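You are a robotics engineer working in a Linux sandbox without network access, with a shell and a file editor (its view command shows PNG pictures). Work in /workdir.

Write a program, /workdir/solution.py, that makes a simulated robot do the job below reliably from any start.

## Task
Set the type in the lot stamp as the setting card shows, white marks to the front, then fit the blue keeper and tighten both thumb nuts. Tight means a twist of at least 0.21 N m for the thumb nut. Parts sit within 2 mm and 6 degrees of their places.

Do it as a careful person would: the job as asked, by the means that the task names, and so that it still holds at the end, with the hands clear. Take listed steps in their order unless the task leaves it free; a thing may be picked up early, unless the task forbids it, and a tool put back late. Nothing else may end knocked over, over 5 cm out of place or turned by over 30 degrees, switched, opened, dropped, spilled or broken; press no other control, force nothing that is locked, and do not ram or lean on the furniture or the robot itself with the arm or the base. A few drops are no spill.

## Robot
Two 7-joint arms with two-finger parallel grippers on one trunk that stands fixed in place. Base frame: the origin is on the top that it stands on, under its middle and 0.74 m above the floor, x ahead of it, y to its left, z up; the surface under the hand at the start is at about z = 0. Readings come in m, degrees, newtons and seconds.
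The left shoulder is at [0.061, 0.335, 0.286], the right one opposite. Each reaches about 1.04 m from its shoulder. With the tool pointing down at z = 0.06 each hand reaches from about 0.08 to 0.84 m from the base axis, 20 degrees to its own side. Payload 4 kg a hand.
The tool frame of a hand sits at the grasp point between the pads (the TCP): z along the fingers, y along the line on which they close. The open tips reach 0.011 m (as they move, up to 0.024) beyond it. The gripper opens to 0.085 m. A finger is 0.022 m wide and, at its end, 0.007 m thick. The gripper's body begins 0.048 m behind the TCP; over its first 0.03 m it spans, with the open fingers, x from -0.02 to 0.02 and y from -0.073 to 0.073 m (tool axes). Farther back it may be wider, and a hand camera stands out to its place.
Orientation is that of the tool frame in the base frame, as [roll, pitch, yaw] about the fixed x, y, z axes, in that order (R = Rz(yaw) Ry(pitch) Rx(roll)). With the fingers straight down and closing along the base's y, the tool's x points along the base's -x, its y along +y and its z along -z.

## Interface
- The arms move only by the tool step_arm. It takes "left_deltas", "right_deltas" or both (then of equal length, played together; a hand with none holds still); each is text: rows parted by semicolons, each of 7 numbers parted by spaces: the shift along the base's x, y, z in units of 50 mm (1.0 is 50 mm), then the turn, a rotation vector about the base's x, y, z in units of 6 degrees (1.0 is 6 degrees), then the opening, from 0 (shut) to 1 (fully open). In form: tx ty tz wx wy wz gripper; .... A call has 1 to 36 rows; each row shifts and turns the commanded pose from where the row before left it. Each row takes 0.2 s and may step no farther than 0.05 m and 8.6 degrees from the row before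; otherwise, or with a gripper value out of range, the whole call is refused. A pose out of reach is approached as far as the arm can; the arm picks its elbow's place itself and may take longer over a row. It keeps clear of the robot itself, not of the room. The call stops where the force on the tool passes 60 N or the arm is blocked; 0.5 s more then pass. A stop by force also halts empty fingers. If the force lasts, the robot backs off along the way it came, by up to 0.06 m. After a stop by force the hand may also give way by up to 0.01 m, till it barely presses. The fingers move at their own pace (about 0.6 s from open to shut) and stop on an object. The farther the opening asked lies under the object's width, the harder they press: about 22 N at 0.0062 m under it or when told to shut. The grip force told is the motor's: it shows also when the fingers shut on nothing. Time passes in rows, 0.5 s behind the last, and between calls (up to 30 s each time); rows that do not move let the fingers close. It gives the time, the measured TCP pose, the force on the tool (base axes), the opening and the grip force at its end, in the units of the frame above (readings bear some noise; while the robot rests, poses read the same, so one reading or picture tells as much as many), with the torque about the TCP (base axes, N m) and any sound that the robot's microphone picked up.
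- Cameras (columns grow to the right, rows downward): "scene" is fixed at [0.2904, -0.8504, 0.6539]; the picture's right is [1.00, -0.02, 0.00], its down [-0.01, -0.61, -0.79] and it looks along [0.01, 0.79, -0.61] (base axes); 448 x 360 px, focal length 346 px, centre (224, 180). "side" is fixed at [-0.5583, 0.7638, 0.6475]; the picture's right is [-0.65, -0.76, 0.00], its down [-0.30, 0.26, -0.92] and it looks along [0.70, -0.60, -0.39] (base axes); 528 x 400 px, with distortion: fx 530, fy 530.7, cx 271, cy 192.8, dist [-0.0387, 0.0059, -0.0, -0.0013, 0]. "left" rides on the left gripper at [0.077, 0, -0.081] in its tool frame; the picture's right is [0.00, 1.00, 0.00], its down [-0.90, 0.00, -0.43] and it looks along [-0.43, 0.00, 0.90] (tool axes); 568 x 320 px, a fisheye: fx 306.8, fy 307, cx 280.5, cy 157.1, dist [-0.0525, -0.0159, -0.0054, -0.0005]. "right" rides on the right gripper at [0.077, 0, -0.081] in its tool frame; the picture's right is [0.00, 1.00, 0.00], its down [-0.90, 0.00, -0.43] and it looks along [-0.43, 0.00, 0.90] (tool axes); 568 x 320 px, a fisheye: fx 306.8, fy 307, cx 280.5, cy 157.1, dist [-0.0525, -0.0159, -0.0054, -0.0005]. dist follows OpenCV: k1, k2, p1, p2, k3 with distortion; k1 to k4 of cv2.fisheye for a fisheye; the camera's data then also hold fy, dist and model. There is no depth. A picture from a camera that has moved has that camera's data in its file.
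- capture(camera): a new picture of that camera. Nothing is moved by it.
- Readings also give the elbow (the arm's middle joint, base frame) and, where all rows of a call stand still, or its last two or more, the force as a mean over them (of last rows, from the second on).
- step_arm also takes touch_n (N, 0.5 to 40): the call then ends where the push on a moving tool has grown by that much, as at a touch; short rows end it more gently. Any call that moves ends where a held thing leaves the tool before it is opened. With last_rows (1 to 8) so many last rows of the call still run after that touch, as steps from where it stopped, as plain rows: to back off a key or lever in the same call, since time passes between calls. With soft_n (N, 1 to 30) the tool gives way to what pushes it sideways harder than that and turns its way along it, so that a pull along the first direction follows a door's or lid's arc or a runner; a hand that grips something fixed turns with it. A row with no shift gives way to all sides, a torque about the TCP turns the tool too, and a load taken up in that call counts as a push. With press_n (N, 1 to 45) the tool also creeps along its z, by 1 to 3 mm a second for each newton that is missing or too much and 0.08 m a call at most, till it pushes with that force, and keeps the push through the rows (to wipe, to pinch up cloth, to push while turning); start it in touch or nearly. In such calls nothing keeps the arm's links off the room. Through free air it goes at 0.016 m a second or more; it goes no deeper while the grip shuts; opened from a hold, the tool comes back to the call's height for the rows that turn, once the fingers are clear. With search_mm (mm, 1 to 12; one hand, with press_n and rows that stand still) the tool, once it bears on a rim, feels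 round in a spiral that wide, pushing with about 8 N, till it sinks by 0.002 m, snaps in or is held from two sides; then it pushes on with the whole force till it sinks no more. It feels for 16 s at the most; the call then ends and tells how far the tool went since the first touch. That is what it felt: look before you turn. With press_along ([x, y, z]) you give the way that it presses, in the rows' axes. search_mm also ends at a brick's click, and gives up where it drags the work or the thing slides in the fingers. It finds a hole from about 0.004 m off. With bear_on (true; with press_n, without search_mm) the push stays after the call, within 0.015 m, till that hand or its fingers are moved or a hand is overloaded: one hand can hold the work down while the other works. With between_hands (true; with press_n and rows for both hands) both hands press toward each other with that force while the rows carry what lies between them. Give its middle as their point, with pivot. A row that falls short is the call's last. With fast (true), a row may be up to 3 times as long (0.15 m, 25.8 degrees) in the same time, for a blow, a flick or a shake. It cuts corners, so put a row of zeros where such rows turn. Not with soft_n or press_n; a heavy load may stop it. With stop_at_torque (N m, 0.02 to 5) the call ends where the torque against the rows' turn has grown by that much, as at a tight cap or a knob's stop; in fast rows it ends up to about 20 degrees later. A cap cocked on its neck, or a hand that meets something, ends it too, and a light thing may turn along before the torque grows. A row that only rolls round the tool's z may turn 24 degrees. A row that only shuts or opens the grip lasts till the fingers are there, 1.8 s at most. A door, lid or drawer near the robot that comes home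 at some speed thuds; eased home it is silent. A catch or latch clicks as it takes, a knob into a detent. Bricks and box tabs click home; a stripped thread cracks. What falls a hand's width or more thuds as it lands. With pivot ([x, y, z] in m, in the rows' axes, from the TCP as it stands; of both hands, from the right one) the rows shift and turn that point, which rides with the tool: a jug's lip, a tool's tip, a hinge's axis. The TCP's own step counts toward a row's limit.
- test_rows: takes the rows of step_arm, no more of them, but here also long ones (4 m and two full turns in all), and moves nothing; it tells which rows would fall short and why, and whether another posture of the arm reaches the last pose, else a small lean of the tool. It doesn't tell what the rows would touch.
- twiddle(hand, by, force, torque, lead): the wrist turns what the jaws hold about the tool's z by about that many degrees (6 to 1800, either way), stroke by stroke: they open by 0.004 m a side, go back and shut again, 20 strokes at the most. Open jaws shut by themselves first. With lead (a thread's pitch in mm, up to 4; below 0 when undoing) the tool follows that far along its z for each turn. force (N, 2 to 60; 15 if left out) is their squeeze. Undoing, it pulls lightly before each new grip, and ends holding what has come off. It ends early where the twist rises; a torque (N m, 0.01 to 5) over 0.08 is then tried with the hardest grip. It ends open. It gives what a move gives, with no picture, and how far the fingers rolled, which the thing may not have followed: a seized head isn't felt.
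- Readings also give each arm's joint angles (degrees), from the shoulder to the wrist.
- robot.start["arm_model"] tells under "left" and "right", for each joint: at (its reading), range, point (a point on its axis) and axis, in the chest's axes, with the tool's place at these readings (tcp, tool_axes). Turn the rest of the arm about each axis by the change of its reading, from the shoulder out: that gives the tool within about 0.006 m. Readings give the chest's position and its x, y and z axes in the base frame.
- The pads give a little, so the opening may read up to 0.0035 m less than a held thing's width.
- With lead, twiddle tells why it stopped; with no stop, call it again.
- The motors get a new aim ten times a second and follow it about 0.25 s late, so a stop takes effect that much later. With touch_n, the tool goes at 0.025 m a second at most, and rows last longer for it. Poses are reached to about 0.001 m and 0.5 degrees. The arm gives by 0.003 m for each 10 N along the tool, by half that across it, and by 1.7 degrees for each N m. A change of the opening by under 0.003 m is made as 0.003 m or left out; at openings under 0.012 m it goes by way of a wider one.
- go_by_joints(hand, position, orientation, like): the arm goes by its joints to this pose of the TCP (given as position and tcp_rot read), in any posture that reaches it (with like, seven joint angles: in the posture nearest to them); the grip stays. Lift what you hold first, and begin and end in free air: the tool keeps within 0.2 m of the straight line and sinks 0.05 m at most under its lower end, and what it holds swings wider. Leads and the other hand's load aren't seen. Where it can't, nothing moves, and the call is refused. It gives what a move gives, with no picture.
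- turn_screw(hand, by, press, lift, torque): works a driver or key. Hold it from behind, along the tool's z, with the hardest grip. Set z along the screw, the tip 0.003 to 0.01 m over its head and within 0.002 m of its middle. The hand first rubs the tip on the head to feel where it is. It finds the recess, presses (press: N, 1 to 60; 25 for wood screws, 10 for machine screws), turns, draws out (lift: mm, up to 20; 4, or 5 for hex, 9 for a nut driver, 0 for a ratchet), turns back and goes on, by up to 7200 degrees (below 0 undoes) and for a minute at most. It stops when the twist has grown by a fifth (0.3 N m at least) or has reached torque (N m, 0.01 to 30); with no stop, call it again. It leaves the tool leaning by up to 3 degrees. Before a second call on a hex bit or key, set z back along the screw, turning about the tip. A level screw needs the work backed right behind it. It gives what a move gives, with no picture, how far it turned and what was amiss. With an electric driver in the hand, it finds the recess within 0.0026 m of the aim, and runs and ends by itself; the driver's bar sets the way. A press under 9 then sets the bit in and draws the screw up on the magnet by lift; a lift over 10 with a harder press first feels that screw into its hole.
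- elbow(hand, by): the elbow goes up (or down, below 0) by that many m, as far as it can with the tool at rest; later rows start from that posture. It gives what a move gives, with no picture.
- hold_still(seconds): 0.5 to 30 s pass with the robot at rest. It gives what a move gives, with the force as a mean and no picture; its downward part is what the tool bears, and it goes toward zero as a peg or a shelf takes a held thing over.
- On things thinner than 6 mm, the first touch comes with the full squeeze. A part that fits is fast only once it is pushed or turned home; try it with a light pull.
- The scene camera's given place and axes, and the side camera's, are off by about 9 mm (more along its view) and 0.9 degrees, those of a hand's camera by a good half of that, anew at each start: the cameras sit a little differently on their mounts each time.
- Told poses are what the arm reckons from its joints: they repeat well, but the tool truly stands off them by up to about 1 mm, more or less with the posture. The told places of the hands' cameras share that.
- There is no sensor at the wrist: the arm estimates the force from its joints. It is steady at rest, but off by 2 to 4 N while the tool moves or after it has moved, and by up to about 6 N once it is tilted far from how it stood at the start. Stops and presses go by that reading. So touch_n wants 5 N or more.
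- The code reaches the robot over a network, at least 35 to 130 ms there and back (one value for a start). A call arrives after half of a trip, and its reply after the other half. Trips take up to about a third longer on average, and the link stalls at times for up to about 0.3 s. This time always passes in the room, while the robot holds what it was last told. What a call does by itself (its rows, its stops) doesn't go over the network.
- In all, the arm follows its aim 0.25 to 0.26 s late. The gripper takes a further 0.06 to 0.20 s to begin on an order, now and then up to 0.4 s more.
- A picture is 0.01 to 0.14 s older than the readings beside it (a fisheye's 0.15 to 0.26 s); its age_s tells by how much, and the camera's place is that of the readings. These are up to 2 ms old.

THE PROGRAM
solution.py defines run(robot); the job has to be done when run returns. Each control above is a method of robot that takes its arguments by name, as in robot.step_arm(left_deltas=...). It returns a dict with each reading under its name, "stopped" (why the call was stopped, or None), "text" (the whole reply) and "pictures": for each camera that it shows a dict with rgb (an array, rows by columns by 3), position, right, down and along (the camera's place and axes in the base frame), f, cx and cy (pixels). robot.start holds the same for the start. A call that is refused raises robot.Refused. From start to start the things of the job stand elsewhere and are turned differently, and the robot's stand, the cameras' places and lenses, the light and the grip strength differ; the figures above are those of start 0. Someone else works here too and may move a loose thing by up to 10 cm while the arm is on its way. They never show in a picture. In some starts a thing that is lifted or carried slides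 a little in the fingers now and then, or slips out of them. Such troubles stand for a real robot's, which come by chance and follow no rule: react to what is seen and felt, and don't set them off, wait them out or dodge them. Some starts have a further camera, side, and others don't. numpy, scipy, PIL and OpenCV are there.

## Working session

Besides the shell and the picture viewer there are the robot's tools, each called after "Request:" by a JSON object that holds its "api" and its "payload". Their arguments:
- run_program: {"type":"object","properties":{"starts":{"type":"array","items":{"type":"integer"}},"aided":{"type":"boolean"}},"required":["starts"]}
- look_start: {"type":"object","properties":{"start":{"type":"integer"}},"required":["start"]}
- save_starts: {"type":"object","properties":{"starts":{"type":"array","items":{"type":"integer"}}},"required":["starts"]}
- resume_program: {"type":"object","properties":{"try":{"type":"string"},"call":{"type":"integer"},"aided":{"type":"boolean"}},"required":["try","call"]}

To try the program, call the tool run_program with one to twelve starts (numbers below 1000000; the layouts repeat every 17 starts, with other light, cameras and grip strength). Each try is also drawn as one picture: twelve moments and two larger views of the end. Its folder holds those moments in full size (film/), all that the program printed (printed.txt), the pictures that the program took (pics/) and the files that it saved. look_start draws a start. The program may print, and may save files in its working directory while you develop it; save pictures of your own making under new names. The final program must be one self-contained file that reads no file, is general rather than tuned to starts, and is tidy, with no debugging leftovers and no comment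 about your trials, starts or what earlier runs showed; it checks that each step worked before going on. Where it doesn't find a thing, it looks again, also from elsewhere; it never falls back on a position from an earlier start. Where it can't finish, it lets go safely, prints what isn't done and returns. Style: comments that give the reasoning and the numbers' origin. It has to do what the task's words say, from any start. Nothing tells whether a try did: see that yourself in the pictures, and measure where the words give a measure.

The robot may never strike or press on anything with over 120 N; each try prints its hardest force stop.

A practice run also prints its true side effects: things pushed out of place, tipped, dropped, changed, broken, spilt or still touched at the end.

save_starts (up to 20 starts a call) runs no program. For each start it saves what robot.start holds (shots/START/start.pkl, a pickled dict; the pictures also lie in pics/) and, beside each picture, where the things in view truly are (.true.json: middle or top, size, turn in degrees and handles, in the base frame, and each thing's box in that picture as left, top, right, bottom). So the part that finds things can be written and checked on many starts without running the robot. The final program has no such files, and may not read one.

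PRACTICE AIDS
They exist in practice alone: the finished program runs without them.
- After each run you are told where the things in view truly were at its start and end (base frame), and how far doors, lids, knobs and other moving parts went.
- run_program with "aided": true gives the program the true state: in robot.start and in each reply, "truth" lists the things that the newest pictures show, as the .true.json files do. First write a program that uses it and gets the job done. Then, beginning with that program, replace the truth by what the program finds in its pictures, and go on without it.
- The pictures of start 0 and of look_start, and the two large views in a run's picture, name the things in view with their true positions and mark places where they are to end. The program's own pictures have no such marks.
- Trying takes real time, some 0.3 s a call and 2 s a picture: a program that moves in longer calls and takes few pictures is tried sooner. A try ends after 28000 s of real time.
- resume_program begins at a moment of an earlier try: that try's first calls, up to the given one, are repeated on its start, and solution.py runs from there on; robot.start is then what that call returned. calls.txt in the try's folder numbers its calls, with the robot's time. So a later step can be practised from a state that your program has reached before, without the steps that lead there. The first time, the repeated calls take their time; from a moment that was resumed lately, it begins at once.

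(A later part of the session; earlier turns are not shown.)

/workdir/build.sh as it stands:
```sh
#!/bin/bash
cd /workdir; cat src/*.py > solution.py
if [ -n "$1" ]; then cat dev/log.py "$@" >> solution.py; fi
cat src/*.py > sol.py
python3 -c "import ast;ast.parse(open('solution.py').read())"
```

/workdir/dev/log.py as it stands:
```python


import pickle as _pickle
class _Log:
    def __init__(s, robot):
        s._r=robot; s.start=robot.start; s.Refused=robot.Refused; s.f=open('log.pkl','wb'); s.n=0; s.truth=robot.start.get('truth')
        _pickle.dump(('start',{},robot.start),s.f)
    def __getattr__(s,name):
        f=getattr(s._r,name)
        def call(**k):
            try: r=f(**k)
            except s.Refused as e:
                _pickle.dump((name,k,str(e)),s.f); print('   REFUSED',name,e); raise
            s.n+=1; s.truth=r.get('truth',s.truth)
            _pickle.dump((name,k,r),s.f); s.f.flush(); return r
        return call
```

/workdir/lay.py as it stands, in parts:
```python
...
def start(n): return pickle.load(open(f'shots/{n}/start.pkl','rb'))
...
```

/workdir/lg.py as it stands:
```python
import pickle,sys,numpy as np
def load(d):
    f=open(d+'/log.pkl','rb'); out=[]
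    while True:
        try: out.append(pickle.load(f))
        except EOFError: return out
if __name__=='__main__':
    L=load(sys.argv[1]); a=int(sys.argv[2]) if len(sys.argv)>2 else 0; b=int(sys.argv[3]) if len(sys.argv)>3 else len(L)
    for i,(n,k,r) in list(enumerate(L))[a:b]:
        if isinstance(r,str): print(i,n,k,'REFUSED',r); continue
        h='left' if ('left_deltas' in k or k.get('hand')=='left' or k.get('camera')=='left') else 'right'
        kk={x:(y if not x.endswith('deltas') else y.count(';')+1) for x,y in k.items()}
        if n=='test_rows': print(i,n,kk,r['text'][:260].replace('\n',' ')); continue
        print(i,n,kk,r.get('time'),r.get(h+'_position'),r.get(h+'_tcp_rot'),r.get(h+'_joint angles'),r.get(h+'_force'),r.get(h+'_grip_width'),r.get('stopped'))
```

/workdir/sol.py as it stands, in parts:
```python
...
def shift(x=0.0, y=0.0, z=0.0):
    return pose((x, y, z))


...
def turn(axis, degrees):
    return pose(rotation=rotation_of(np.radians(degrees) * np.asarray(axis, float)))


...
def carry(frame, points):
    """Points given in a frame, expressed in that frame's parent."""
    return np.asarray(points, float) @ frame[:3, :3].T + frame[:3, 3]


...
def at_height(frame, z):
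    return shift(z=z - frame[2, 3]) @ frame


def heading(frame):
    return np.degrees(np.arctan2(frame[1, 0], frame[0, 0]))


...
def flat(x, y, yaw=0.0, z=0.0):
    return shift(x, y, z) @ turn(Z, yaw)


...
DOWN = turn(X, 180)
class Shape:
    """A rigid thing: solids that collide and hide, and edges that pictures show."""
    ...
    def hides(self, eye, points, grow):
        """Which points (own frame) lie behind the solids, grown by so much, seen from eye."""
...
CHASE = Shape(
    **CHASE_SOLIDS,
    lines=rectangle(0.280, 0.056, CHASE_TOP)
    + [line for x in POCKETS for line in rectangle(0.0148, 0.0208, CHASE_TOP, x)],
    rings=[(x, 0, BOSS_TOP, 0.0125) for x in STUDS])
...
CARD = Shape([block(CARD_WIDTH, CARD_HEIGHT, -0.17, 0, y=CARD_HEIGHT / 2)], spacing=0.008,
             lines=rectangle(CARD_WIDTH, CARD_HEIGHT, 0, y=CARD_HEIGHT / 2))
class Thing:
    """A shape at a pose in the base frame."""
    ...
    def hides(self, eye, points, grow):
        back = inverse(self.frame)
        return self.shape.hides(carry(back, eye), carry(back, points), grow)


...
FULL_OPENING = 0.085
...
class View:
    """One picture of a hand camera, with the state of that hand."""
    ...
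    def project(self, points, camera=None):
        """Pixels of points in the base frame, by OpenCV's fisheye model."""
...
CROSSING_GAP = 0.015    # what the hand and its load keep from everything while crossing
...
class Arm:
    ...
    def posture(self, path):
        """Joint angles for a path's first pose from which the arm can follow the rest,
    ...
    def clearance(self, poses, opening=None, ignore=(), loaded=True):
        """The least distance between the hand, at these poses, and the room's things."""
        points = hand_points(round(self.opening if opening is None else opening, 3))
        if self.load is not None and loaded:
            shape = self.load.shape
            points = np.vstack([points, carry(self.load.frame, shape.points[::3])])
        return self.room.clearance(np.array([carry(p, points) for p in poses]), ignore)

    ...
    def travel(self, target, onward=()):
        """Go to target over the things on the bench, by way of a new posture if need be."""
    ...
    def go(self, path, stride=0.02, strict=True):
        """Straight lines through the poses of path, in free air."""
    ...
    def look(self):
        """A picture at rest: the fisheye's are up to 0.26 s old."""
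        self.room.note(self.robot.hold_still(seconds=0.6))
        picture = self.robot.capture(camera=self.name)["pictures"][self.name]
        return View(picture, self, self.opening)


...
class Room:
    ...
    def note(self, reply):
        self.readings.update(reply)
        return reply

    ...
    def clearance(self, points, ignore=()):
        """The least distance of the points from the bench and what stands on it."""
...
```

```bash
cd /workdir && cat > src/50_survey.py <<'EOF'


# --------------------------------------------------------------------------
# Looking round
# --------------------------------------------------------------------------

FRONT, LEFT, RIGHT, BACK = -90, 180, 0, 90      # sides of the chase, as yaws in its frame


def observe(room, point, distance, sides=(FRONT, RIGHT, LEFT, BACK), tilts=(20, 5), arms=None):
    """A picture of a point from that far off, with the camera on the first of these sides
    of the hand that an arm can manage; None if none can."""
    for arm in arms or sorted(room.arms, key=lambda arm: arm is not room.worker):
        for side, tilt in itertools.product(sides, tilts):
            attitude = turn(Z, heading(room.chase.frame) + side) @ DOWN @ turn(Y, tilt)
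            # Aim 6 degrees off the picture's middle, away from the fingers.
            camera = attitude @ arm.mount @ turn(X, 6)
            tool = shift(*(point - camera[:3, 3] - distance * camera[:3, 2])) @ attitude
            if arm.clearance([tool], FULL_OPENING) < CROSSING_GAP or arm.posture([tool]) is None:
                continue
            try:
                arm.grip = FULL_OPENING
                arm.travel(tool)
            except Trouble:
                continue
            return arm.look()
    return None
EOF
cat > dev/survey1.py <<'EOF'

def true_chase(robot):
    k=[t for t in robot.start['truth'] if t['name']=='letter k type'][0]
    return flat(*k['centre'][:2],k['yaw'])@shift(-.216,-.03)
def run(robot):
    robot=_Log(robot); room=Room(robot); card=None
    for a in room.arms:
        a.go([at_height(a.tool,.36)],stride=.04); a.look()
        a.go([a.tool@shift(z=-.31)@turn(Y,25)@shift(z=.31)],stride=.04,strict=False); a.look()
    C=true_chase(robot); room.chase=Thing(CHASE,C); room.things.append(room.chase)
    room.walls=[Thing(Shape([((-2,.33,0),(2,1,2)),((-.45,.08,0),(.45,.4,.28))]),C)]
    room.worker=min(room.arms,key=lambda a:norm(a.foot-carry(C,(.05,0,0))))
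    def see(tag,*a,**k):
        nonlocal card
        v=observe(room,*a,**k); _pickle.dump(('tag',{'tag':tag if v else None},{}),robot.f)
        for t in robot.truth or []:
            if 'card' in t['name']: card=flat(*t['centre'][:2],t['yaw'])@shift(0,-.0965)@turn(X,62)
        if v is None: print('no',tag)
    see('cal',carry(C,(0,0,.03)),.36,(FRONT,),(5,20))
    for s,d,t in((LEFT,.26,(0,15)),(FRONT,.22,(0,15)),(RIGHT,.22,(0,15))): see('cal',carry(C,(0,0,.03)),d,(s,),t,[room.worker])
    for x,y in((.3,-.08),(0,-.2),(-.25,-.08)): see('survey',carry(C,(x,y,0)),.44)
    for x,y in((-.3,-.08),(-.3,.03),(.3,.03)): see('holder',carry(C,(x,y,.04)),.2,(FRONT,RIGHT,LEFT),(15,0))
    if card is not None:
        room.walls=[Thing(Shape([((-2,.33,0),(2,1,2))]),C),Thing(CARD,card)]
        see('card',carry(card,(0,.12,0)),.3,(FRONT,),(-15,0))
    print(room.readings['time'])
EOF
./build.sh dev/survey1.py; (timeout 200 python3 -u dry.py 0 1 2 3 4 5 6 7 8 > /tmp/d1.txt 2>&1 &  timeout 200 python3 -u dry.py 9 10 11 12 13 14 15 16 > /tmp/d2.txt 2>&1; wait); cat /tmp/d1.txt /tmp/d2.txt | sed 's/[^ ]*0\/0 //g'
```

```text
0 1:r8/8 | 229 {'step': 125, 'test': 33} 0.108 [] 3
1 1:r8/8 _:l15/15* | 277 {'step': 136, 'test': 36, 'joints': 2, 'elbow': 1} 0.032 [] 5
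2 1:r8/8 | 232 {'step': 125, 'test': 33} 0.143 [] 3
3 1:r8/8 _:r8/8 | 226 {'step': 127, 'test': 34} 0.131 [] 3
4 1:r8/8 TROUBLE(the left arm finds no way to [ 0.202 -0.313  0.125]) keeper:l10/10* | 274 {'step': 132, 'test': 36, 'joints': 2} 0.067 [] 5
5 _:r8/8 | 248 {'step': 128, 'test': 35} 0.042 [] 3
6 7:r8/8 | 232 {'step': 124, 'test': 32} 0.023 [] 3
7 1:r8/8 3:l8/8 _:r8/8 | 259 {'step': 130, 'test': 36, 'joints': 1} 0.043 [] 4
8 1:r8/8 | 223 {'step': 125, 'test': 33} 0.074 [] 3
9 1:r16/16 2:r8/8 | 233 {'step': 125, 'test': 32} 0.078 [] 3
10 _:l45/45* _:l30/60* keeper:l10/10 nut:l15/15* | 276 {'step': 149, 'test': 38} 0.115 [] 7
11 _:r31/30* keeper:r10/10 TROUBLE(the left arm finds no way to [ 0.171 -0.244  0.125]) nut:l15/15* | 248 {'step': 135, 'test': 44, 'joints': 1} 0.025 [] 5
12 _:r8/8 keeper:r10/10 nut:r45/45* nut:r15/15* | 254 {'step': 139, 'test': 35} 0.086 [] 5
13 | 224 {'step': 125, 'test': 33} 0.076 [] 3
14 1:r8/8 _:r8/8 nut:l15/15* | 248 {'step': 135, 'test': 36, 'joints': 1} 0.043 [] 4
15 1:r8/8 3:l8/8 | 294 {'step': 135, 'test': 38, 'joints': 2} 0.044 [] 8
16 _:l8/8 keeper:r20/20 | 251 {'step': 128, 'test': 36, 'elbow': 1, 'joints': 1} 0.03 [] 5
```

Request:
{"api": "run_program", "payload": {"starts": [10,1,11], "aided": true}}

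```text
start 10: the program ran to its end; ended at 98 s after 50 calls; force stops 0; side effects: none; picture: runs/009_start10/film.png
truly, at the start (base frame, m): letter p type middle [0.224, -0.066, 0.027], turned -135.0 degrees; figure seven type middle [0.678, 0.388, 0.027], turned -135.0 degrees; brass spacer middle [0.09, -0.063, 0.017], turned -131.0 degrees; figure two type middle [0.571, 0.436, 0.027], turned -135.0 degrees; figure five type middle [0.482, 0.347, 0.027], turned -135.0 degrees; figure four type middle [0.511, 0.377, 0.027], turned -135.0 degrees; figure three type middle [0.541, 0.406, 0.027], turned -135.0 degrees; brass spacer middle [0.12, -0.08, 0.01], turned 40.0 degrees; letter g type middle [0.589, 0.299, 0.027], turned -135.0 degrees; letter r type middle [0.194, -0.096, 0.027], turned -135.0 degrees; letter k type middle [0.254, -0.036, 0.027], turned -135.0 degrees; figure one type middle [0.6, 0.466, 0.027], turned -135.0 degrees; keeper plate middle [0.268, 0.386, 0.004], turned 9.0 degrees; thumb nut middle [0.211, 0.074, 0.008], turned -155.0 degrees; thumb nut middle [0.123, 0.069, 0.008], turned 55.0 degrees; setting card middle [0.49, -0.034, 0.133], turned -131.0 degrees
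truly, at the end (base frame, m): letter p type middle [0.224, -0.066, 0.027], turned -135.0 degrees; figure seven type middle [0.678, 0.388, 0.027], turned -135.0 degrees; brass spacer middle [0.09, -0.063, 0.017], turned -131.0 degrees; figure two type middle [0.571, 0.436, 0.027], turned -135.0 degrees; figure five type middle [0.482, 0.347, 0.027], turned -135.0 degrees; figure four type middle [0.511, 0.377, 0.027], turned -135.0 degrees; figure three type middle [0.541, 0.406, 0.027], turned -135.0 degrees; brass spacer middle [0.12, -0.08, 0.01], turned 40.0 degrees; letter g type middle [0.589, 0.299, 0.027], turned -135.0 degrees; letter r type middle [0.194, -0.096, 0.027], turned -135.0 degrees; letter k type middle [0.254, -0.036, 0.027], turned -135.0 degrees; figure one type middle [0.6, 0.466, 0.027], turned -135.0 degrees; keeper plate middle [0.268, 0.386, 0.004], turned 9.0 degrees; thumb nut middle [0.211, 0.074, 0.008], turned -155.0 degrees; thumb nut middle [0.123, 0.069, 0.008], turned 55.0 degrees; setting card middle [0.49, -0.034, 0.133], turned -131.0 degrees
no cal
no cal
no cal
no holder
no holder
98.1

start 1: the program ran to its end; ended at 60 s after 68 calls; force stops 0; side effects: none; picture: runs/009_start1/film.png
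truly, at the start (base frame, m): letter p type middle [0.355, -0.238, 0.027], turned -90.0 degrees; figure seven type middle [0.355, 0.404, 0.027], turned -90.0 degrees; brass spacer middle [0.273, -0.47, 0.017], turned 72.0 degrees; figure two type middle [0.245, 0.362, 0.027], turned -90.0 degrees; figure five type middle [0.245, 0.236, 0.027], turned -90.0 degrees; figure four type middle [0.245, 0.278, 0.027], turned -90.0 degrees; figure three type middle [0.245, 0.32, 0.027], turned -90.0 degrees; brass spacer middle [0.163, -0.267, 0.017], turned -56.0 degrees; letter g type middle [0.355, 0.278, 0.027], turned -90.0 degrees; letter r type middle [0.355, -0.28, 0.027], turned -90.0 degrees; letter k type middle [0.355, -0.196, 0.027], turned -90.0 degrees; figure one type middle [0.245, 0.404, 0.027], turned -90.0 degrees; keeper plate middle [0.142, 0.067, 0.004], turned 72.0 degrees; thumb nut middle [0.183, -0.113, 0.008], turned -79.0 degrees; thumb nut middle [0.231, -0.308, 0.008], turned 155.0 degrees; setting card middle [0.555, -0.096, 0.133], turned -91.0 degrees
truly, at the end (base frame, m): letter p type middle [0.355, -0.238, 0.027], turned -90.0 degrees; figure seven type middle [0.355, 0.404, 0.027], turned -90.0 degrees; brass spacer middle [0.273, -0.47, 0.017], turned 72.0 degrees; figure two type middle [0.245, 0.362, 0.027], turned -90.0 degrees; figure five type middle [0.245, 0.236, 0.027], turned -90.0 degrees; figure four type middle [0.245, 0.278, 0.027], turned -90.0 degrees; figure three type middle [0.245, 0.32, 0.027], turned -90.0 degrees; brass spacer middle [0.163, -0.267, 0.017], turned -56.0 degrees; letter g type middle [0.355, 0.278, 0.027], turned -90.0 degrees; letter r type middle [0.355, -0.28, 0.027], turned -90.0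 degrees; letter k type middle [0.355, -0.196, 0.027], turned -90.0 degrees; figure one type middle [0.245, 0.404, 0.027], turned -90.0 degrees; keeper plate middle [0.142, 0.067, 0.004], turned 72.0 degrees; thumb nut middle [0.183, -0.113, 0.008], turned -79.0 degrees; thumb nut middle [0.231, -0.308, 0.008], turned 155.0 degrees; letter f type middle [0.355, 0.32, 0.027], turned -90.0 degrees
no cal
no cal
no cal
no holder
no holder
59.9

start 11: the program ran to its end; ended at 103 s after 48 calls; force stops 0; side effects: none; picture: runs/009_start11/film.png
truly, at the start (base frame, m): letter p type middle [0.405, -0.388, 0.027], turned -90.0 degrees; figure seven type middle [0.405, 0.254, 0.027], turned -90.0 degrees; brass spacer middle [0.263, -0.245, 0.014], turned -168.0 degrees; figure two type middle [0.295, 0.212, 0.027], turned -90.0 degrees; figure five type middle [0.295, 0.086, 0.027], turned -90.0 degrees; figure four type middle [0.295, 0.128, 0.027], turned -90.0 degrees; figure three type middle [0.295, 0.17, 0.027], turned -90.0 degrees; brass spacer middle [0.455, -0.308, 0.017], turned -28.0 degrees; letter g type middle [0.405, 0.128, 0.027], turned -90.0 degrees; letter r type middle [0.405, -0.43, 0.027], turned -90.0 degrees; letter k type middle [0.405, -0.346, 0.027], turned -90.0 degrees; figure one type middle [0.295, 0.254, 0.027], turned -90.0 degrees; keeper plate middle [0.257, -0.187, 0.004], turned -78.0 degrees; thumb nut middle [0.171, -0.244, 0.008], turned -98.0 degrees; thumb nut middle [0.207, -0.431, 0.008], turned -86.0 degrees; setting card middle [0.589, -0.101, 0.133], turned -92.0 degrees
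truly, at the end (base frame, m): letter p type middle [0.405, -0.388, 0.027], turned -90.0 degrees; figure seven type middle [0.405, 0.254, 0.027], turned -90.0 degrees; brass spacer middle [0.263, -0.245, 0.014], turned -168.0 degrees; figure two type middle [0.295, 0.212, 0.027], turned -90.0 degrees; figure five type middle [0.295, 0.086, 0.027], turned -90.0 degrees; figure four type middle [0.295, 0.128, 0.027], turned -90.0 degrees; figure three type middle [0.295, 0.17, 0.027], turned -90.0 degrees; brass spacer middle [0.455, -0.308, 0.017], turned -28.0 degrees; letter g type middle [0.405, 0.128, 0.027], turned -90.0 degrees; letter r type middle [0.405, -0.43, 0.027], turned -90.0 degrees; letter k type middle [0.405, -0.346, 0.027], turned -90.0 degrees; figure one type middle [0.295, 0.254, 0.027], turned -90.0 degrees; keeper plate middle [0.257, -0.187, 0.004], turned -78.0 degrees; thumb nut middle [0.171, -0.244, 0.008], turned -98.0 degrees; thumb nut middle [0.207, -0.431, 0.008], turned -86.0 degrees; letter f type middle [0.405, 0.17, 0.027], turned -90.0 degrees
no cal
no cal
no cal
no holder
no holder
102.7
```

```bash
cd /workdir && python3 - <<'EOF'
s=open('dev/survey1.py').read()
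a=s.index("    see('cal',carry(C,(0,0,.03)),.36")
s=s[:a]+'''    for x,y in((-.25,-.08),(0,-.2),(.3,-.08)): see('survey',carry(C,(x,y,0)),.44)
    see('survey',carry(C,(0,.08,0.03)),.44,(FRONT,),(5,20))
    room.walls=[Thing(Shape([((-2,.33,0),(2,1,2))]),C),Thing(CARD,card)]
    see('card',carry(card,(0,.12,0)),.3,(FRONT,),(-15,0))
    room.worker=min(room.arms,key=lambda a:norm(a.foot-carry(C,(.05,0,0))))
    for s,d,t in((LEFT,.26,(0,15)),(FRONT,.22,(0,15)),(RIGHT,.22,(0,15))): see('cal',carry(C,(0,0,.03)),d,(s,),t,[room.worker])
    for x,y in((-.3,-.08),(-.3,.03),(.3,.03)): see('holder',carry(C,(x,y,.04)),.2,(FRONT,RIGHT,LEFT),(15,0))
    print(room.readings['time'])
'''
open('dev/survey1.py','w').write(s)
EOF
./build.sh dev/survey1.py
```

```text
(no output)
```

Request:
{"api": "run_program", "payload": {"starts": [10,1,11,6,12,16,9,13], "aided": true}}

```text
start 10: the program ran to its end; ended at 103 s after 64 calls; force stops 0; side effects: none; picture: runs/010_start10/film.png
truly, at the start (base frame, m): letter p type middle [0.224, -0.066, 0.027], turned -135.0 degrees; figure seven type middle [0.678, 0.388, 0.027], turned -135.0 degrees; brass spacer middle [0.09, -0.063, 0.017], turned -131.0 degrees; figure two type middle [0.571, 0.436, 0.027], turned -135.0 degrees; figure five type middle [0.482, 0.347, 0.027], turned -135.0 degrees; figure four type middle [0.511, 0.377, 0.027], turned -135.0 degrees; figure three type middle [0.541, 0.406, 0.027], turned -135.0 degrees; brass spacer middle [0.12, -0.08, 0.01], turned 40.0 degrees; letter g type middle [0.589, 0.299, 0.027], turned -135.0 degrees; letter r type middle [0.194, -0.096, 0.027], turned -135.0 degrees; letter k type middle [0.254, -0.036, 0.027], turned -135.0 degrees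; figure one type middle [0.6, 0.466, 0.027], turned -135.0 degrees; keeper plate middle [0.268, 0.386, 0.004], turned 9.0 degrees; thumb nut middle [0.211, 0.074, 0.008], turned -155.0 degrees; thumb nut middle [0.123, 0.069, 0.008], turned 55.0 degrees; setting card middle [0.49, -0.034, 0.133], turned -131.0 degrees
truly, at the end (base frame, m): letter p type middle [0.224, -0.066, 0.027], turned -135.0 degrees; figure seven type middle [0.678, 0.388, 0.027], turned -135.0 degrees; brass spacer middle [0.09, -0.063, 0.017], turned -131.0 degrees; figure two type middle [0.571, 0.436, 0.027], turned -135.0 degrees; figure five type middle [0.482, 0.347, 0.027], turned -135.0 degrees; figure four type middle [0.511, 0.377, 0.027], turned -135.0 degrees; figure three type middle [0.541, 0.406, 0.027], turned -135.0 degrees; brass spacer middle [0.12, -0.08, 0.01], turned 40.0 degrees; letter g type middle [0.589, 0.299, 0.027], turned -135.0 degrees; letter r type middle [0.194, -0.096, 0.027], turned -135.0 degrees; letter k type middle [0.254, -0.036, 0.027], turned -135.0 degrees; figure one type middle [0.6, 0.466, 0.027], turned -135.0 degrees; keeper plate middle [0.268, 0.386, 0.004], turned 9.0 degrees; thumb nut middle [0.211, 0.074, 0.008], turned -155.0 degrees; thumb nut middle [0.123, 0.069, 0.008], turned 55.0 degrees; setting card middle [0.49, -0.034, 0.133], turned -131.0 degrees
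103.0

start 1: the program ran to its end; ended at 89 s after 90 calls; force stops 0; side effects: none; picture: runs/010_start1/film.png
truly, at the start (base frame, m): letter p type middle [0.355, -0.238, 0.027], turned -90.0 degrees; figure seven type middle [0.355, 0.404, 0.027], turned -90.0 degrees; brass spacer middle [0.273, -0.47, 0.017], turned 72.0 degrees; figure two type middle [0.245, 0.362, 0.027], turned -90.0 degrees; figure five type middle [0.245, 0.236, 0.027], turned -90.0 degrees; figure four type middle [0.245, 0.278, 0.027], turned -90.0 degrees; figure three type middle [0.245, 0.32, 0.027], turned -90.0 degrees; brass spacer middle [0.163, -0.267, 0.017], turned -56.0 degrees; letter g type middle [0.355, 0.278, 0.027], turned -90.0 degrees; letter r type middle [0.355, -0.28, 0.027], turned -90.0 degrees; letter k type middle [0.355, -0.196, 0.027], turned -90.0 degrees; figure one type middle [0.245, 0.404, 0.027], turned -90.0 degrees; keeper plate middle [0.142, 0.067, 0.004], turned 72.0 degrees; thumb nut middle [0.183, -0.113, 0.008], turned -79.0 degrees; thumb nut middle [0.231, -0.308, 0.008], turned 155.0 degrees; setting card middle [0.555, -0.096, 0.133], turned -91.0 degrees
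truly, at the end (base frame, m): letter p type middle [0.355, -0.238, 0.027], turned -90.0 degrees; figure seven type middle [0.355, 0.404, 0.027], turned -90.0 degrees; brass spacer middle [0.273, -0.47, 0.017], turned 72.0 degrees; figure two type middle [0.245, 0.362, 0.027], turned -90.0 degrees; figure five type middle [0.245, 0.236, 0.027], turned -90.0 degrees; figure four type middle [0.245, 0.278, 0.027], turned -90.0 degrees; figure three type middle [0.245, 0.32, 0.027], turned -90.0 degrees; brass spacer middle [0.163, -0.267, 0.017], turned -56.0 degrees; letter g type middle [0.355, 0.278, 0.027], turned -90.0 degrees; letter r type middle [0.355, -0.28, 0.027], turned -90.0 degrees; letter k type middle [0.355, -0.196, 0.027], turned -90.0 degrees; figure one type middle [0.245, 0.404, 0.027], turned -90.0 degrees; keeper plate middle [0.142, 0.067, 0.004], turned 72.0 degrees; thumb nut middle [0.183, -0.113, 0.008], turned -79.0 degrees; thumb nut middle [0.231, -0.308, 0.008], turned 155.0 degrees; setting card middle [0.555, -0.096, 0.133], turned -91.0 degrees
88.9

start 11: the program ran to its end; ended at 129 s after 70 calls; force stops 0; side effects: none; picture: runs/010_start11/film.png
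truly, at the start (base frame, m): letter p type middle [0.405, -0.388, 0.027], turned -90.0 degrees; figure seven type middle [0.405, 0.254, 0.027], turned -90.0 degrees; brass spacer middle [0.263, -0.245, 0.014], turned -168.0 degrees; figure two type middle [0.295, 0.212, 0.027], turned -90.0 degrees; figure five type middle [0.295, 0.086, 0.027], turned -90.0 degrees; figure four type middle [0.295, 0.128, 0.027], turned -90.0 degrees; figure three type middle [0.295, 0.17, 0.027], turned -90.0 degrees; brass spacer middle [0.455, -0.308, 0.017], turned -28.0 degrees; letter g type middle [0.405, 0.128, 0.027], turned -90.0 degrees; letter r type middle [0.405, -0.43, 0.027], turned -90.0 degrees; letter k type middle [0.405, -0.346, 0.027], turned -90.0 degrees; figure one type middle [0.295, 0.254, 0.027], turned -90.0 degrees; keeper plate middle [0.257, -0.187, 0.004], turned -78.0 degrees; thumb nut middle [0.171, -0.244, 0.008], turned -98.0 degrees; thumb nut middle [0.207, -0.431, 0.008], turned -86.0 degrees; setting card middle [0.589, -0.101, 0.133], turned -92.0 degrees
truly, at the end (base frame, m): letter p type middle [0.405, -0.388, 0.027], turned -90.0 degrees; figure seven type middle [0.405, 0.254, 0.027], turned -90.0 degrees; brass spacer middle [0.263, -0.245, 0.014], turned -168.0 degrees; figure two type middle [0.295, 0.212, 0.027], turned -90.0 degrees; figure five type middle [0.295, 0.086, 0.027], turned -90.0 degrees; figure four type middle [0.295, 0.128, 0.027], turned -90.0 degrees; figure three type middle [0.295, 0.17, 0.027], turned -90.0 degrees; brass spacer middle [0.455, -0.308, 0.017], turned -28.0 degrees; letter g type middle [0.405, 0.128, 0.027], turned -90.0 degrees; letter r type middle [0.405, -0.43, 0.027], turned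 -90.0 degrees; letter k type middle [0.405, -0.346, 0.027], turned -90.0 degrees; figure one type middle [0.295, 0.254, 0.027], turned -90.0 degrees; keeper plate middle [0.257, -0.187, 0.004], turned -78.0 degrees; thumb nut middle [0.171, -0.244, 0.008], turned -98.0 degrees; thumb nut middle [0.207, -0.431, 0.008], turned -86.0 degrees; type chase middle [0.375, -0.13, 0.033], turned -90.0 degrees
129.0

start 6: the program crashed; ended at 29 s after 30 calls; force stops 0; side effects: none; picture: runs/010_start6/film.png
truly, at the start (base frame, m): letter p type middle [0.405, -0.338, 0.027], turned -90.0 degrees; figure seven type middle [0.405, 0.304, 0.027], turned -90.0 degrees; brass spacer middle [0.482, -0.084, 0.017], turned -50.0 degrees; figure two type middle [0.295, 0.262, 0.027], turned -90.0 degrees; figure five type middle [0.295, 0.136, 0.027], turned -90.0 degrees; figure four type middle [0.295, 0.178, 0.027], turned -90.0 degrees; figure three type middle [0.295, 0.22, 0.027], turned -90.0 degrees; brass spacer middle [0.354, -0.323, 0.017], turned 102.0 degrees; letter g type middle [0.405, 0.178, 0.027], turned -90.0 degrees; letter r type middle [0.405, -0.38, 0.027], turned -90.0 degrees; letter k type middle [0.405, -0.296, 0.027], turned -90.0 degrees; figure one type middle [0.295, 0.304, 0.027], turned -90.0 degrees; keeper plate middle [0.246, -0.075, 0.004], turned -67.0 degrees; thumb nut middle [0.227, -0.249, 0.008], turned -115.0 degrees; thumb nut middle [0.215, -0.355, 0.008], turned -67.0 degrees; letter j type middle [0.405, 0.136, 0.027], turned -90.0 degrees
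truly, at the end (base frame, m): letter p type middle [0.405, -0.338, 0.027], turned -90.0 degrees; figure seven type middle [0.405, 0.304, 0.027], turned -90.0 degrees; brass spacer middle [0.482, -0.084, 0.017], turned -50.0 degrees; figure two type middle [0.295, 0.262, 0.027], turned -90.0 degrees; figure five type middle [0.295, 0.136, 0.027], turned -90.0 degrees; figure four type middle [0.295, 0.178, 0.027], turned -90.0 degrees; figure three type middle [0.295, 0.22, 0.027], turned -90.0 degrees; brass spacer middle [0.354, -0.323, 0.017], turned 102.0 degrees; letter g type middle [0.405, 0.178, 0.027], turned -90.0 degrees; letter r type middle [0.405, -0.38, 0.027], turned -90.0 degrees; letter k type middle [0.405, -0.296, 0.027], turned -90.0 degrees; figure one type middle [0.295, 0.304, 0.027], turned -90.0 degrees; keeper plate middle [0.246, -0.075, 0.004], turned -67.0 degrees; thumb nut middle [0.227, -0.249, 0.008], turned -115.0 degrees; thumb nut middle [0.215, -0.355, 0.008], turned -67.0 degrees; type chase middle [0.375, -0.08, 0.033], turned -90.0 degrees
Traceback (most recent call last):
  File "solution.py", line 1106, in run
    see('card',carry(card,(0,.12,0)),.3,(FRONT,),(-15,0))
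               ~~~~~^^^^^^^^^^^^^^^^
  File "solution.py", line 54, in carry
    return np.asarray(points, float) @ frame[:3, :3].T + frame[:3, 3]
                                       ~~~~~^^^^^^^^
TypeError: 'NoneType' object is not subscriptable

start 12: the program ran to its end; ended at 152 s after 79 calls; force stops 0; side effects: none; picture: runs/010_start12/film.png
truly, at the start (base frame, m): letter p type middle [0.355, -0.388, 0.027], turned -90.0 degrees; figure seven type middle [0.355, 0.254, 0.027], turned -90.0 degrees; brass spacer middle [0.448, -0.362, 0.017], turned -30.0 degrees; figure two type middle [0.245, 0.212, 0.027], turned -90.0 degrees; figure five type middle [0.245, 0.086, 0.027], turned -90.0 degrees; figure four type middle [0.245, 0.128, 0.027], turned -90.0 degrees; figure three type middle [0.245, 0.17, 0.027], turned -90.0 degrees; brass spacer middle [0.289, -0.546, 0.017], turned 105.0 degrees; letter g type middle [0.355, 0.128, 0.027], turned -90.0 degrees; letter r type middle [0.355, -0.43, 0.027], turned -90.0 degrees; letter k type middle [0.355, -0.346, 0.027], turned -90.0 degrees; figure one type middle [0.245, 0.254, 0.027], turned -90.0 degrees; keeper plate middle [0.165, -0.11, 0.004], turned -71.0 degrees; thumb nut middle [0.141, -0.287, 0.008], turned -118.0 degrees; thumb nut middle [0.217, -0.463, 0.008], turned -82.0 degrees; setting card middle [0.569, -0.12, 0.133], turned -93.0 degrees
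truly, at the end (base frame, m): letter p type middle [0.355, -0.388, 0.027], turned -90.0 degrees; figure seven type middle [0.355, 0.254, 0.027], turned -90.0 degrees; brass spacer middle [0.448, -0.362, 0.017], turned -30.0 degrees; figure two type middle [0.245, 0.212, 0.027], turned -90.0 degrees; figure five type middle [0.245, 0.086, 0.027], turned -90.0 degrees; figure four type middle [0.245, 0.128, 0.027], turned -90.0 degrees; figure three type middle [0.245, 0.17, 0.027], turned -90.0 degrees; brass spacer middle [0.289, -0.546, 0.017], turned 105.0 degrees; letter g type middle [0.355, 0.128, 0.027], turned -90.0 degrees; letter r type middle [0.355, -0.43, 0.027], turned -90.0 degrees; letter k type middle [0.355, -0.346, 0.027], turned -90.0 degrees; figure one type middle [0.245, 0.254, 0.027], turned -90.0 degrees; keeper plate middle [0.165, -0.11, 0.004], turned -71.0 degrees; thumb nut middle [0.141, -0.287, 0.008], turned -118.0 degrees; thumb nut middle [0.217, -0.463, 0.008], turned -82.0 degrees; type chase middle [0.325, -0.13, 0.033], turned -90.0 degrees
152.0

start 16: the program ran to its end; ended at 116 s after 69 calls; force stops 0; side effects: none; picture: runs/010_start16/film.png
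truly, at the start (base frame, m): letter p type middle [0.405, -0.388, 0.027], turned -90.0 degrees; figure seven type middle [0.405, 0.254, 0.027], turned -90.0 degrees; brass spacer middle [0.218, -0.386, 0.017], turned 57.0 degrees; figure two type middle [0.295, 0.212, 0.027], turned -90.0 degrees; figure five type middle [0.295, 0.086, 0.027], turned -90.0 degrees; figure four type middle [0.295, 0.128, 0.027], turned -90.0 degrees; figure three type middle [0.295, 0.17, 0.027], turned -90.0 degrees; brass spacer middle [0.435, -0.223, 0.017], turned 155.0 degrees; letter g type middle [0.405, 0.128, 0.027], turned -90.0 degrees; letter r type middle [0.405, -0.43, 0.027], turned -90.0 degrees; letter k type middle [0.405, -0.346, 0.027], turned -90.0 degrees; figure one type middle [0.295, 0.254, 0.027], turned -90.0 degrees; keeper plate middle [0.128, 0.069, 0.004], turned 102.0 degrees; thumb nut middle [0.305, -0.27, 0.008], turned -57.0 degrees; thumb nut middle [0.293, -0.474, 0.008], turned -123.0 degrees; setting card middle [0.597, -0.196, 0.133], turned -88.0 degrees
truly, at the end (base frame, m): letter p type middle [0.405, -0.388, 0.027], turned -90.0 degrees; figure seven type middle [0.405, 0.254, 0.027], turned -90.0 degrees; brass spacer middle [0.218, -0.386, 0.017], turned 57.0 degrees; figure two type middle [0.295, 0.212, 0.027], turned -90.0 degrees; figure five type middle [0.295, 0.086, 0.027], turned -90.0 degrees; figure four type middle [0.295, 0.128, 0.027], turned -90.0 degrees; figure three type middle [0.295, 0.17, 0.027], turned -90.0 degrees; brass spacer middle [0.435, -0.223, 0.017], turned 155.0 degrees; letter g type middle [0.405, 0.128, 0.027], turned -90.0 degrees; letter r type middle [0.405, -0.43, 0.027], turned -90.0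 degrees; letter k type middle [0.405, -0.346, 0.027], turned -90.0 degrees; figure one type middle [0.295, 0.254, 0.027], turned -90.0 degrees; keeper plate middle [0.128, 0.069, 0.004], turned 102.0 degrees; thumb nut middle [0.305, -0.27, 0.008], turned -57.0 degrees; thumb nut middle [0.293, -0.474, 0.008], turned -123.0 degrees; setting card middle [0.597, -0.196, 0.133], turned -88.0 degrees
115.4

start 9: the program ran to its end; ended at 76 s after 60 calls; force stops 0; side effects: none; picture: runs/010_start9/film.png
truly, at the start (base frame, m): letter p type middle [0.405, -0.238, 0.027], turned -90.0 degrees; figure seven type middle [0.405, 0.404, 0.027], turned -90.0 degrees; brass spacer middle [0.443, 0.013, 0.017], turned 113.0 degrees; figure two type middle [0.295, 0.362, 0.027], turned -90.0 degrees; figure five type middle [0.295, 0.236, 0.027], turned -90.0 degrees; figure four type middle [0.295, 0.278, 0.027], turned -90.0 degrees; figure three type middle [0.295, 0.32, 0.027], turned -90.0 degrees; brass spacer middle [0.284, -0.151, 0.017], turned 125.0 degrees; letter g type middle [0.405, 0.278, 0.027], turned -90.0 degrees; letter r type middle [0.405, -0.28, 0.027], turned -90.0 degrees; letter k type middle [0.405, -0.196, 0.027], turned -90.0 degrees; figure one type middle [0.295, 0.404, 0.027], turned -90.0 degrees; keeper plate middle [0.207, 0.044, 0.004], turned -70.0 degrees; thumb nut middle [0.234, -0.19, 0.008], turned -114.0 degrees; thumb nut middle [0.264, -0.269, 0.008], turned -61.0 degrees; setting card middle [0.619, -0.093, 0.133], turned -94.0 degrees
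truly, at the end (base frame, m): letter p type middle [0.405, -0.238, 0.027], turned -90.0 degrees; figure seven type middle [0.405, 0.404, 0.027], turned -90.0 degrees; brass spacer middle [0.443, 0.013, 0.017], turned 113.0 degrees; figure two type middle [0.295, 0.362, 0.027], turned -90.0 degrees; figure five type middle [0.295, 0.236, 0.027], turned -90.0 degrees; figure four type middle [0.295, 0.278, 0.027], turned -90.0 degrees; figure three type middle [0.295, 0.32, 0.027], turned -90.0 degrees; brass spacer middle [0.284, -0.151, 0.017], turned 125.0 degrees; letter g type middle [0.405, 0.278, 0.027], turned -90.0 degrees; letter r type middle [0.405, -0.28, 0.027], turned -90.0 degrees; letter k type middle [0.405, -0.196, 0.027], turned -90.0 degrees; figure one type middle [0.295, 0.404, 0.027], turned -90.0 degrees; keeper plate middle [0.207, 0.044, 0.004], turned -70.0 degrees; thumb nut middle [0.234, -0.19, 0.008], turned -114.0 degrees; thumb nut middle [0.264, -0.269, 0.008], turned -61.0 degrees; setting card middle [0.619, -0.093, 0.133], turned -94.0 degrees
75.9

start 13: the program ran to its end; ended at 133 s after 73 calls; force stops 0; side effects: none; picture: runs/010_start13/film.png
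truly, at the start (base frame, m): letter p type middle [0.405, -0.388, 0.027], turned -90.0 degrees; figure seven type middle [0.405, 0.254, 0.027], turned -90.0 degrees; brass spacer middle [0.568, -0.452, 0.017], turned 98.0 degrees; figure two type middle [0.295, 0.212, 0.027], turned -90.0 degrees; figure five type middle [0.295, 0.086, 0.027], turned -90.0 degrees; figure four type middle [0.295, 0.128, 0.027], turned -90.0 degrees; figure three type middle [0.295, 0.17, 0.027], turned -90.0 degrees; brass spacer middle [0.494, -0.364, 0.017], turned -160.0 degrees; letter g type middle [0.405, 0.128, 0.027], turned -90.0 degrees; letter r type middle [0.405, -0.43, 0.027], turned -90.0 degrees; letter k type middle [0.405, -0.346, 0.027], turned -90.0 degrees; figure one type middle [0.295, 0.254, 0.027], turned -90.0 degrees; keeper plate middle [0.164, -0.148, 0.004], turned -46.0 degrees; thumb nut middle [0.28, -0.294, 0.008], turned -86.0 degrees; thumb nut middle [0.322, -0.485, 0.008], turned 126.0 degrees; letter j type middle [0.405, 0.086, 0.027], turned -90.0 degrees
truly, at the end (base frame, m): letter p type middle [0.405, -0.388, 0.027], turned -90.0 degrees; figure seven type middle [0.405, 0.254, 0.027], turned -90.0 degrees; brass spacer middle [0.568, -0.452, 0.017], turned 98.0 degrees; figure two type middle [0.295, 0.212, 0.027], turned -90.0 degrees; figure five type middle [0.295, 0.086, 0.027], turned -90.0 degrees; figure four type middle [0.295, 0.128, 0.027], turned -90.0 degrees; figure three type middle [0.295, 0.17, 0.027], turned -90.0 degrees; brass spacer middle [0.494, -0.364, 0.017], turned -160.0 degrees; letter g type middle [0.405, 0.128, 0.027], turned -90.0 degrees; letter r type middle [0.405, -0.43, 0.027], turned -90.0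 degrees; letter k type middle [0.405, -0.346, 0.027], turned -90.0 degrees; figure one type middle [0.295, 0.254, 0.027], turned -90.0 degrees; keeper plate middle [0.164, -0.148, 0.004], turned -46.0 degrees; thumb nut middle [0.28, -0.294, 0.008], turned -86.0 degrees; thumb nut middle [0.322, -0.485, 0.008], turned 126.0 degrees; type chase middle [0.375, -0.13, 0.033], turned -90.0 degrees
133.1
```

```bash
cd /workdir
cat > data.py <<'EOF'
import lg,lay,numpy as np,cv2
from sol import *
class R: 
    class Refused(Exception): pass
def views(d):
    L=lg.load(d); r=R(); r.start=L[0][2]; room=Room(r); out=[]; arms={a.name:a for a in room.arms}; T={}
    for i,(n,k,rep) in enumerate(L):
        if n=='tag':
            if k['tag']: out[-1].tag=k['tag']
            continue
        if isinstance(rep,str): continue
        if n=='capture':
            a=arms[k['camera']]; v=View(rep['pictures'][a.name],a,a.opening); v.tag='first'; v.truth=rep.get('truth'); v.call=i; out.append(v)
        elif n!='test_rows': room.note(rep)
    return room,out
def montage(ims,out,cols,sc=1,flip=True):
    ims=[cv2.resize(np.ascontiguousarray(np.clip(i,0,255).astype(np.uint8)[::(-1 if flip else 1),::(-1 if flip else 1)]),None,fx=sc,fy=sc,interpolation=cv2.INTER_CUBIC) for i in ims]
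    ims=[np.dstack([i]*3) if i.ndim==2 else i for i in ims]
    H=max(i.shape[0] for i in ims);W=max(i.shape[1] for i in ims); ims=[np.pad(i,((0,H-i.shape[0]),(0,W-i.shape[1]),(0,0))) for i in ims]
    while len(ims)%cols: ims.append(ims[0]*0)
    cv2.imwrite(out,np.vstack([np.hstack(ims[i:i+cols]) for i in range(0,len(ims),cols)])[...,::-1])
def draw(v,things,sc=3,col=(255,0,255),img=None):
    im=cv2.resize(v.rgb,None,fx=sc,fy=sc,interpolation=cv2.INTER_CUBIC) if img is None else img
    for t in things:
        P=carry(t.frame,t.shape.points); P=P[~t.hides(v.eye,P,-.0001)]
        for p in v.project(P): cv2.circle(im,tuple(int(x) for x in np.round((p+.5)*sc-.5)),1,col,-1)
    return im
def crop(v,im,P,half,sc=3):
    c=np.round((v.project(np.array(P,float))+.5)*sc).astype(int); h=half*sc; im=np.pad(im,((h,h),(h,h),(0,0))); c=np.clip(c,0,[568*sc,320*sc])
    return im[c[1]:c[1]+2*h,c[0]:c[0]+2*h]
EOF
python3 - <<'EOF'
from data import *
for n,f in((10,'a'),(13,'b')):
    room,V=views(f'runs/010_start{n}'); print([(v.tag,v.arm.name[0]) for v in V]); montage([v.rgb for v in V],f'/tmp/{f}.png',3,.9)
EOF
```

```text
[('first', 'l'), ('first', 'l'), ('first', 'r'), ('first', 'r'), ('survey', 'l'), ('survey', 'l'), ('survey', 'l'), ('survey', 'l'), ('card', 'l'), ('cal', 'l'), ('cal', 'l'), ('cal', 'l'), ('holder', 'l'), ('holder', 'l'), ('holder', 'l')]
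[('first', 'l'), ('first', 'l'), ('first', 'r'), ('first', 'r'), ('survey', 'r'), ('survey', 'r'), ('survey', 'r'), ('survey', 'r'), ('card', 'r'), ('cal', 'r'), ('cal', 'r'), ('cal', 'r'), ('holder', 'r'), ('holder', 'r'), ('holder', 'r')]
```

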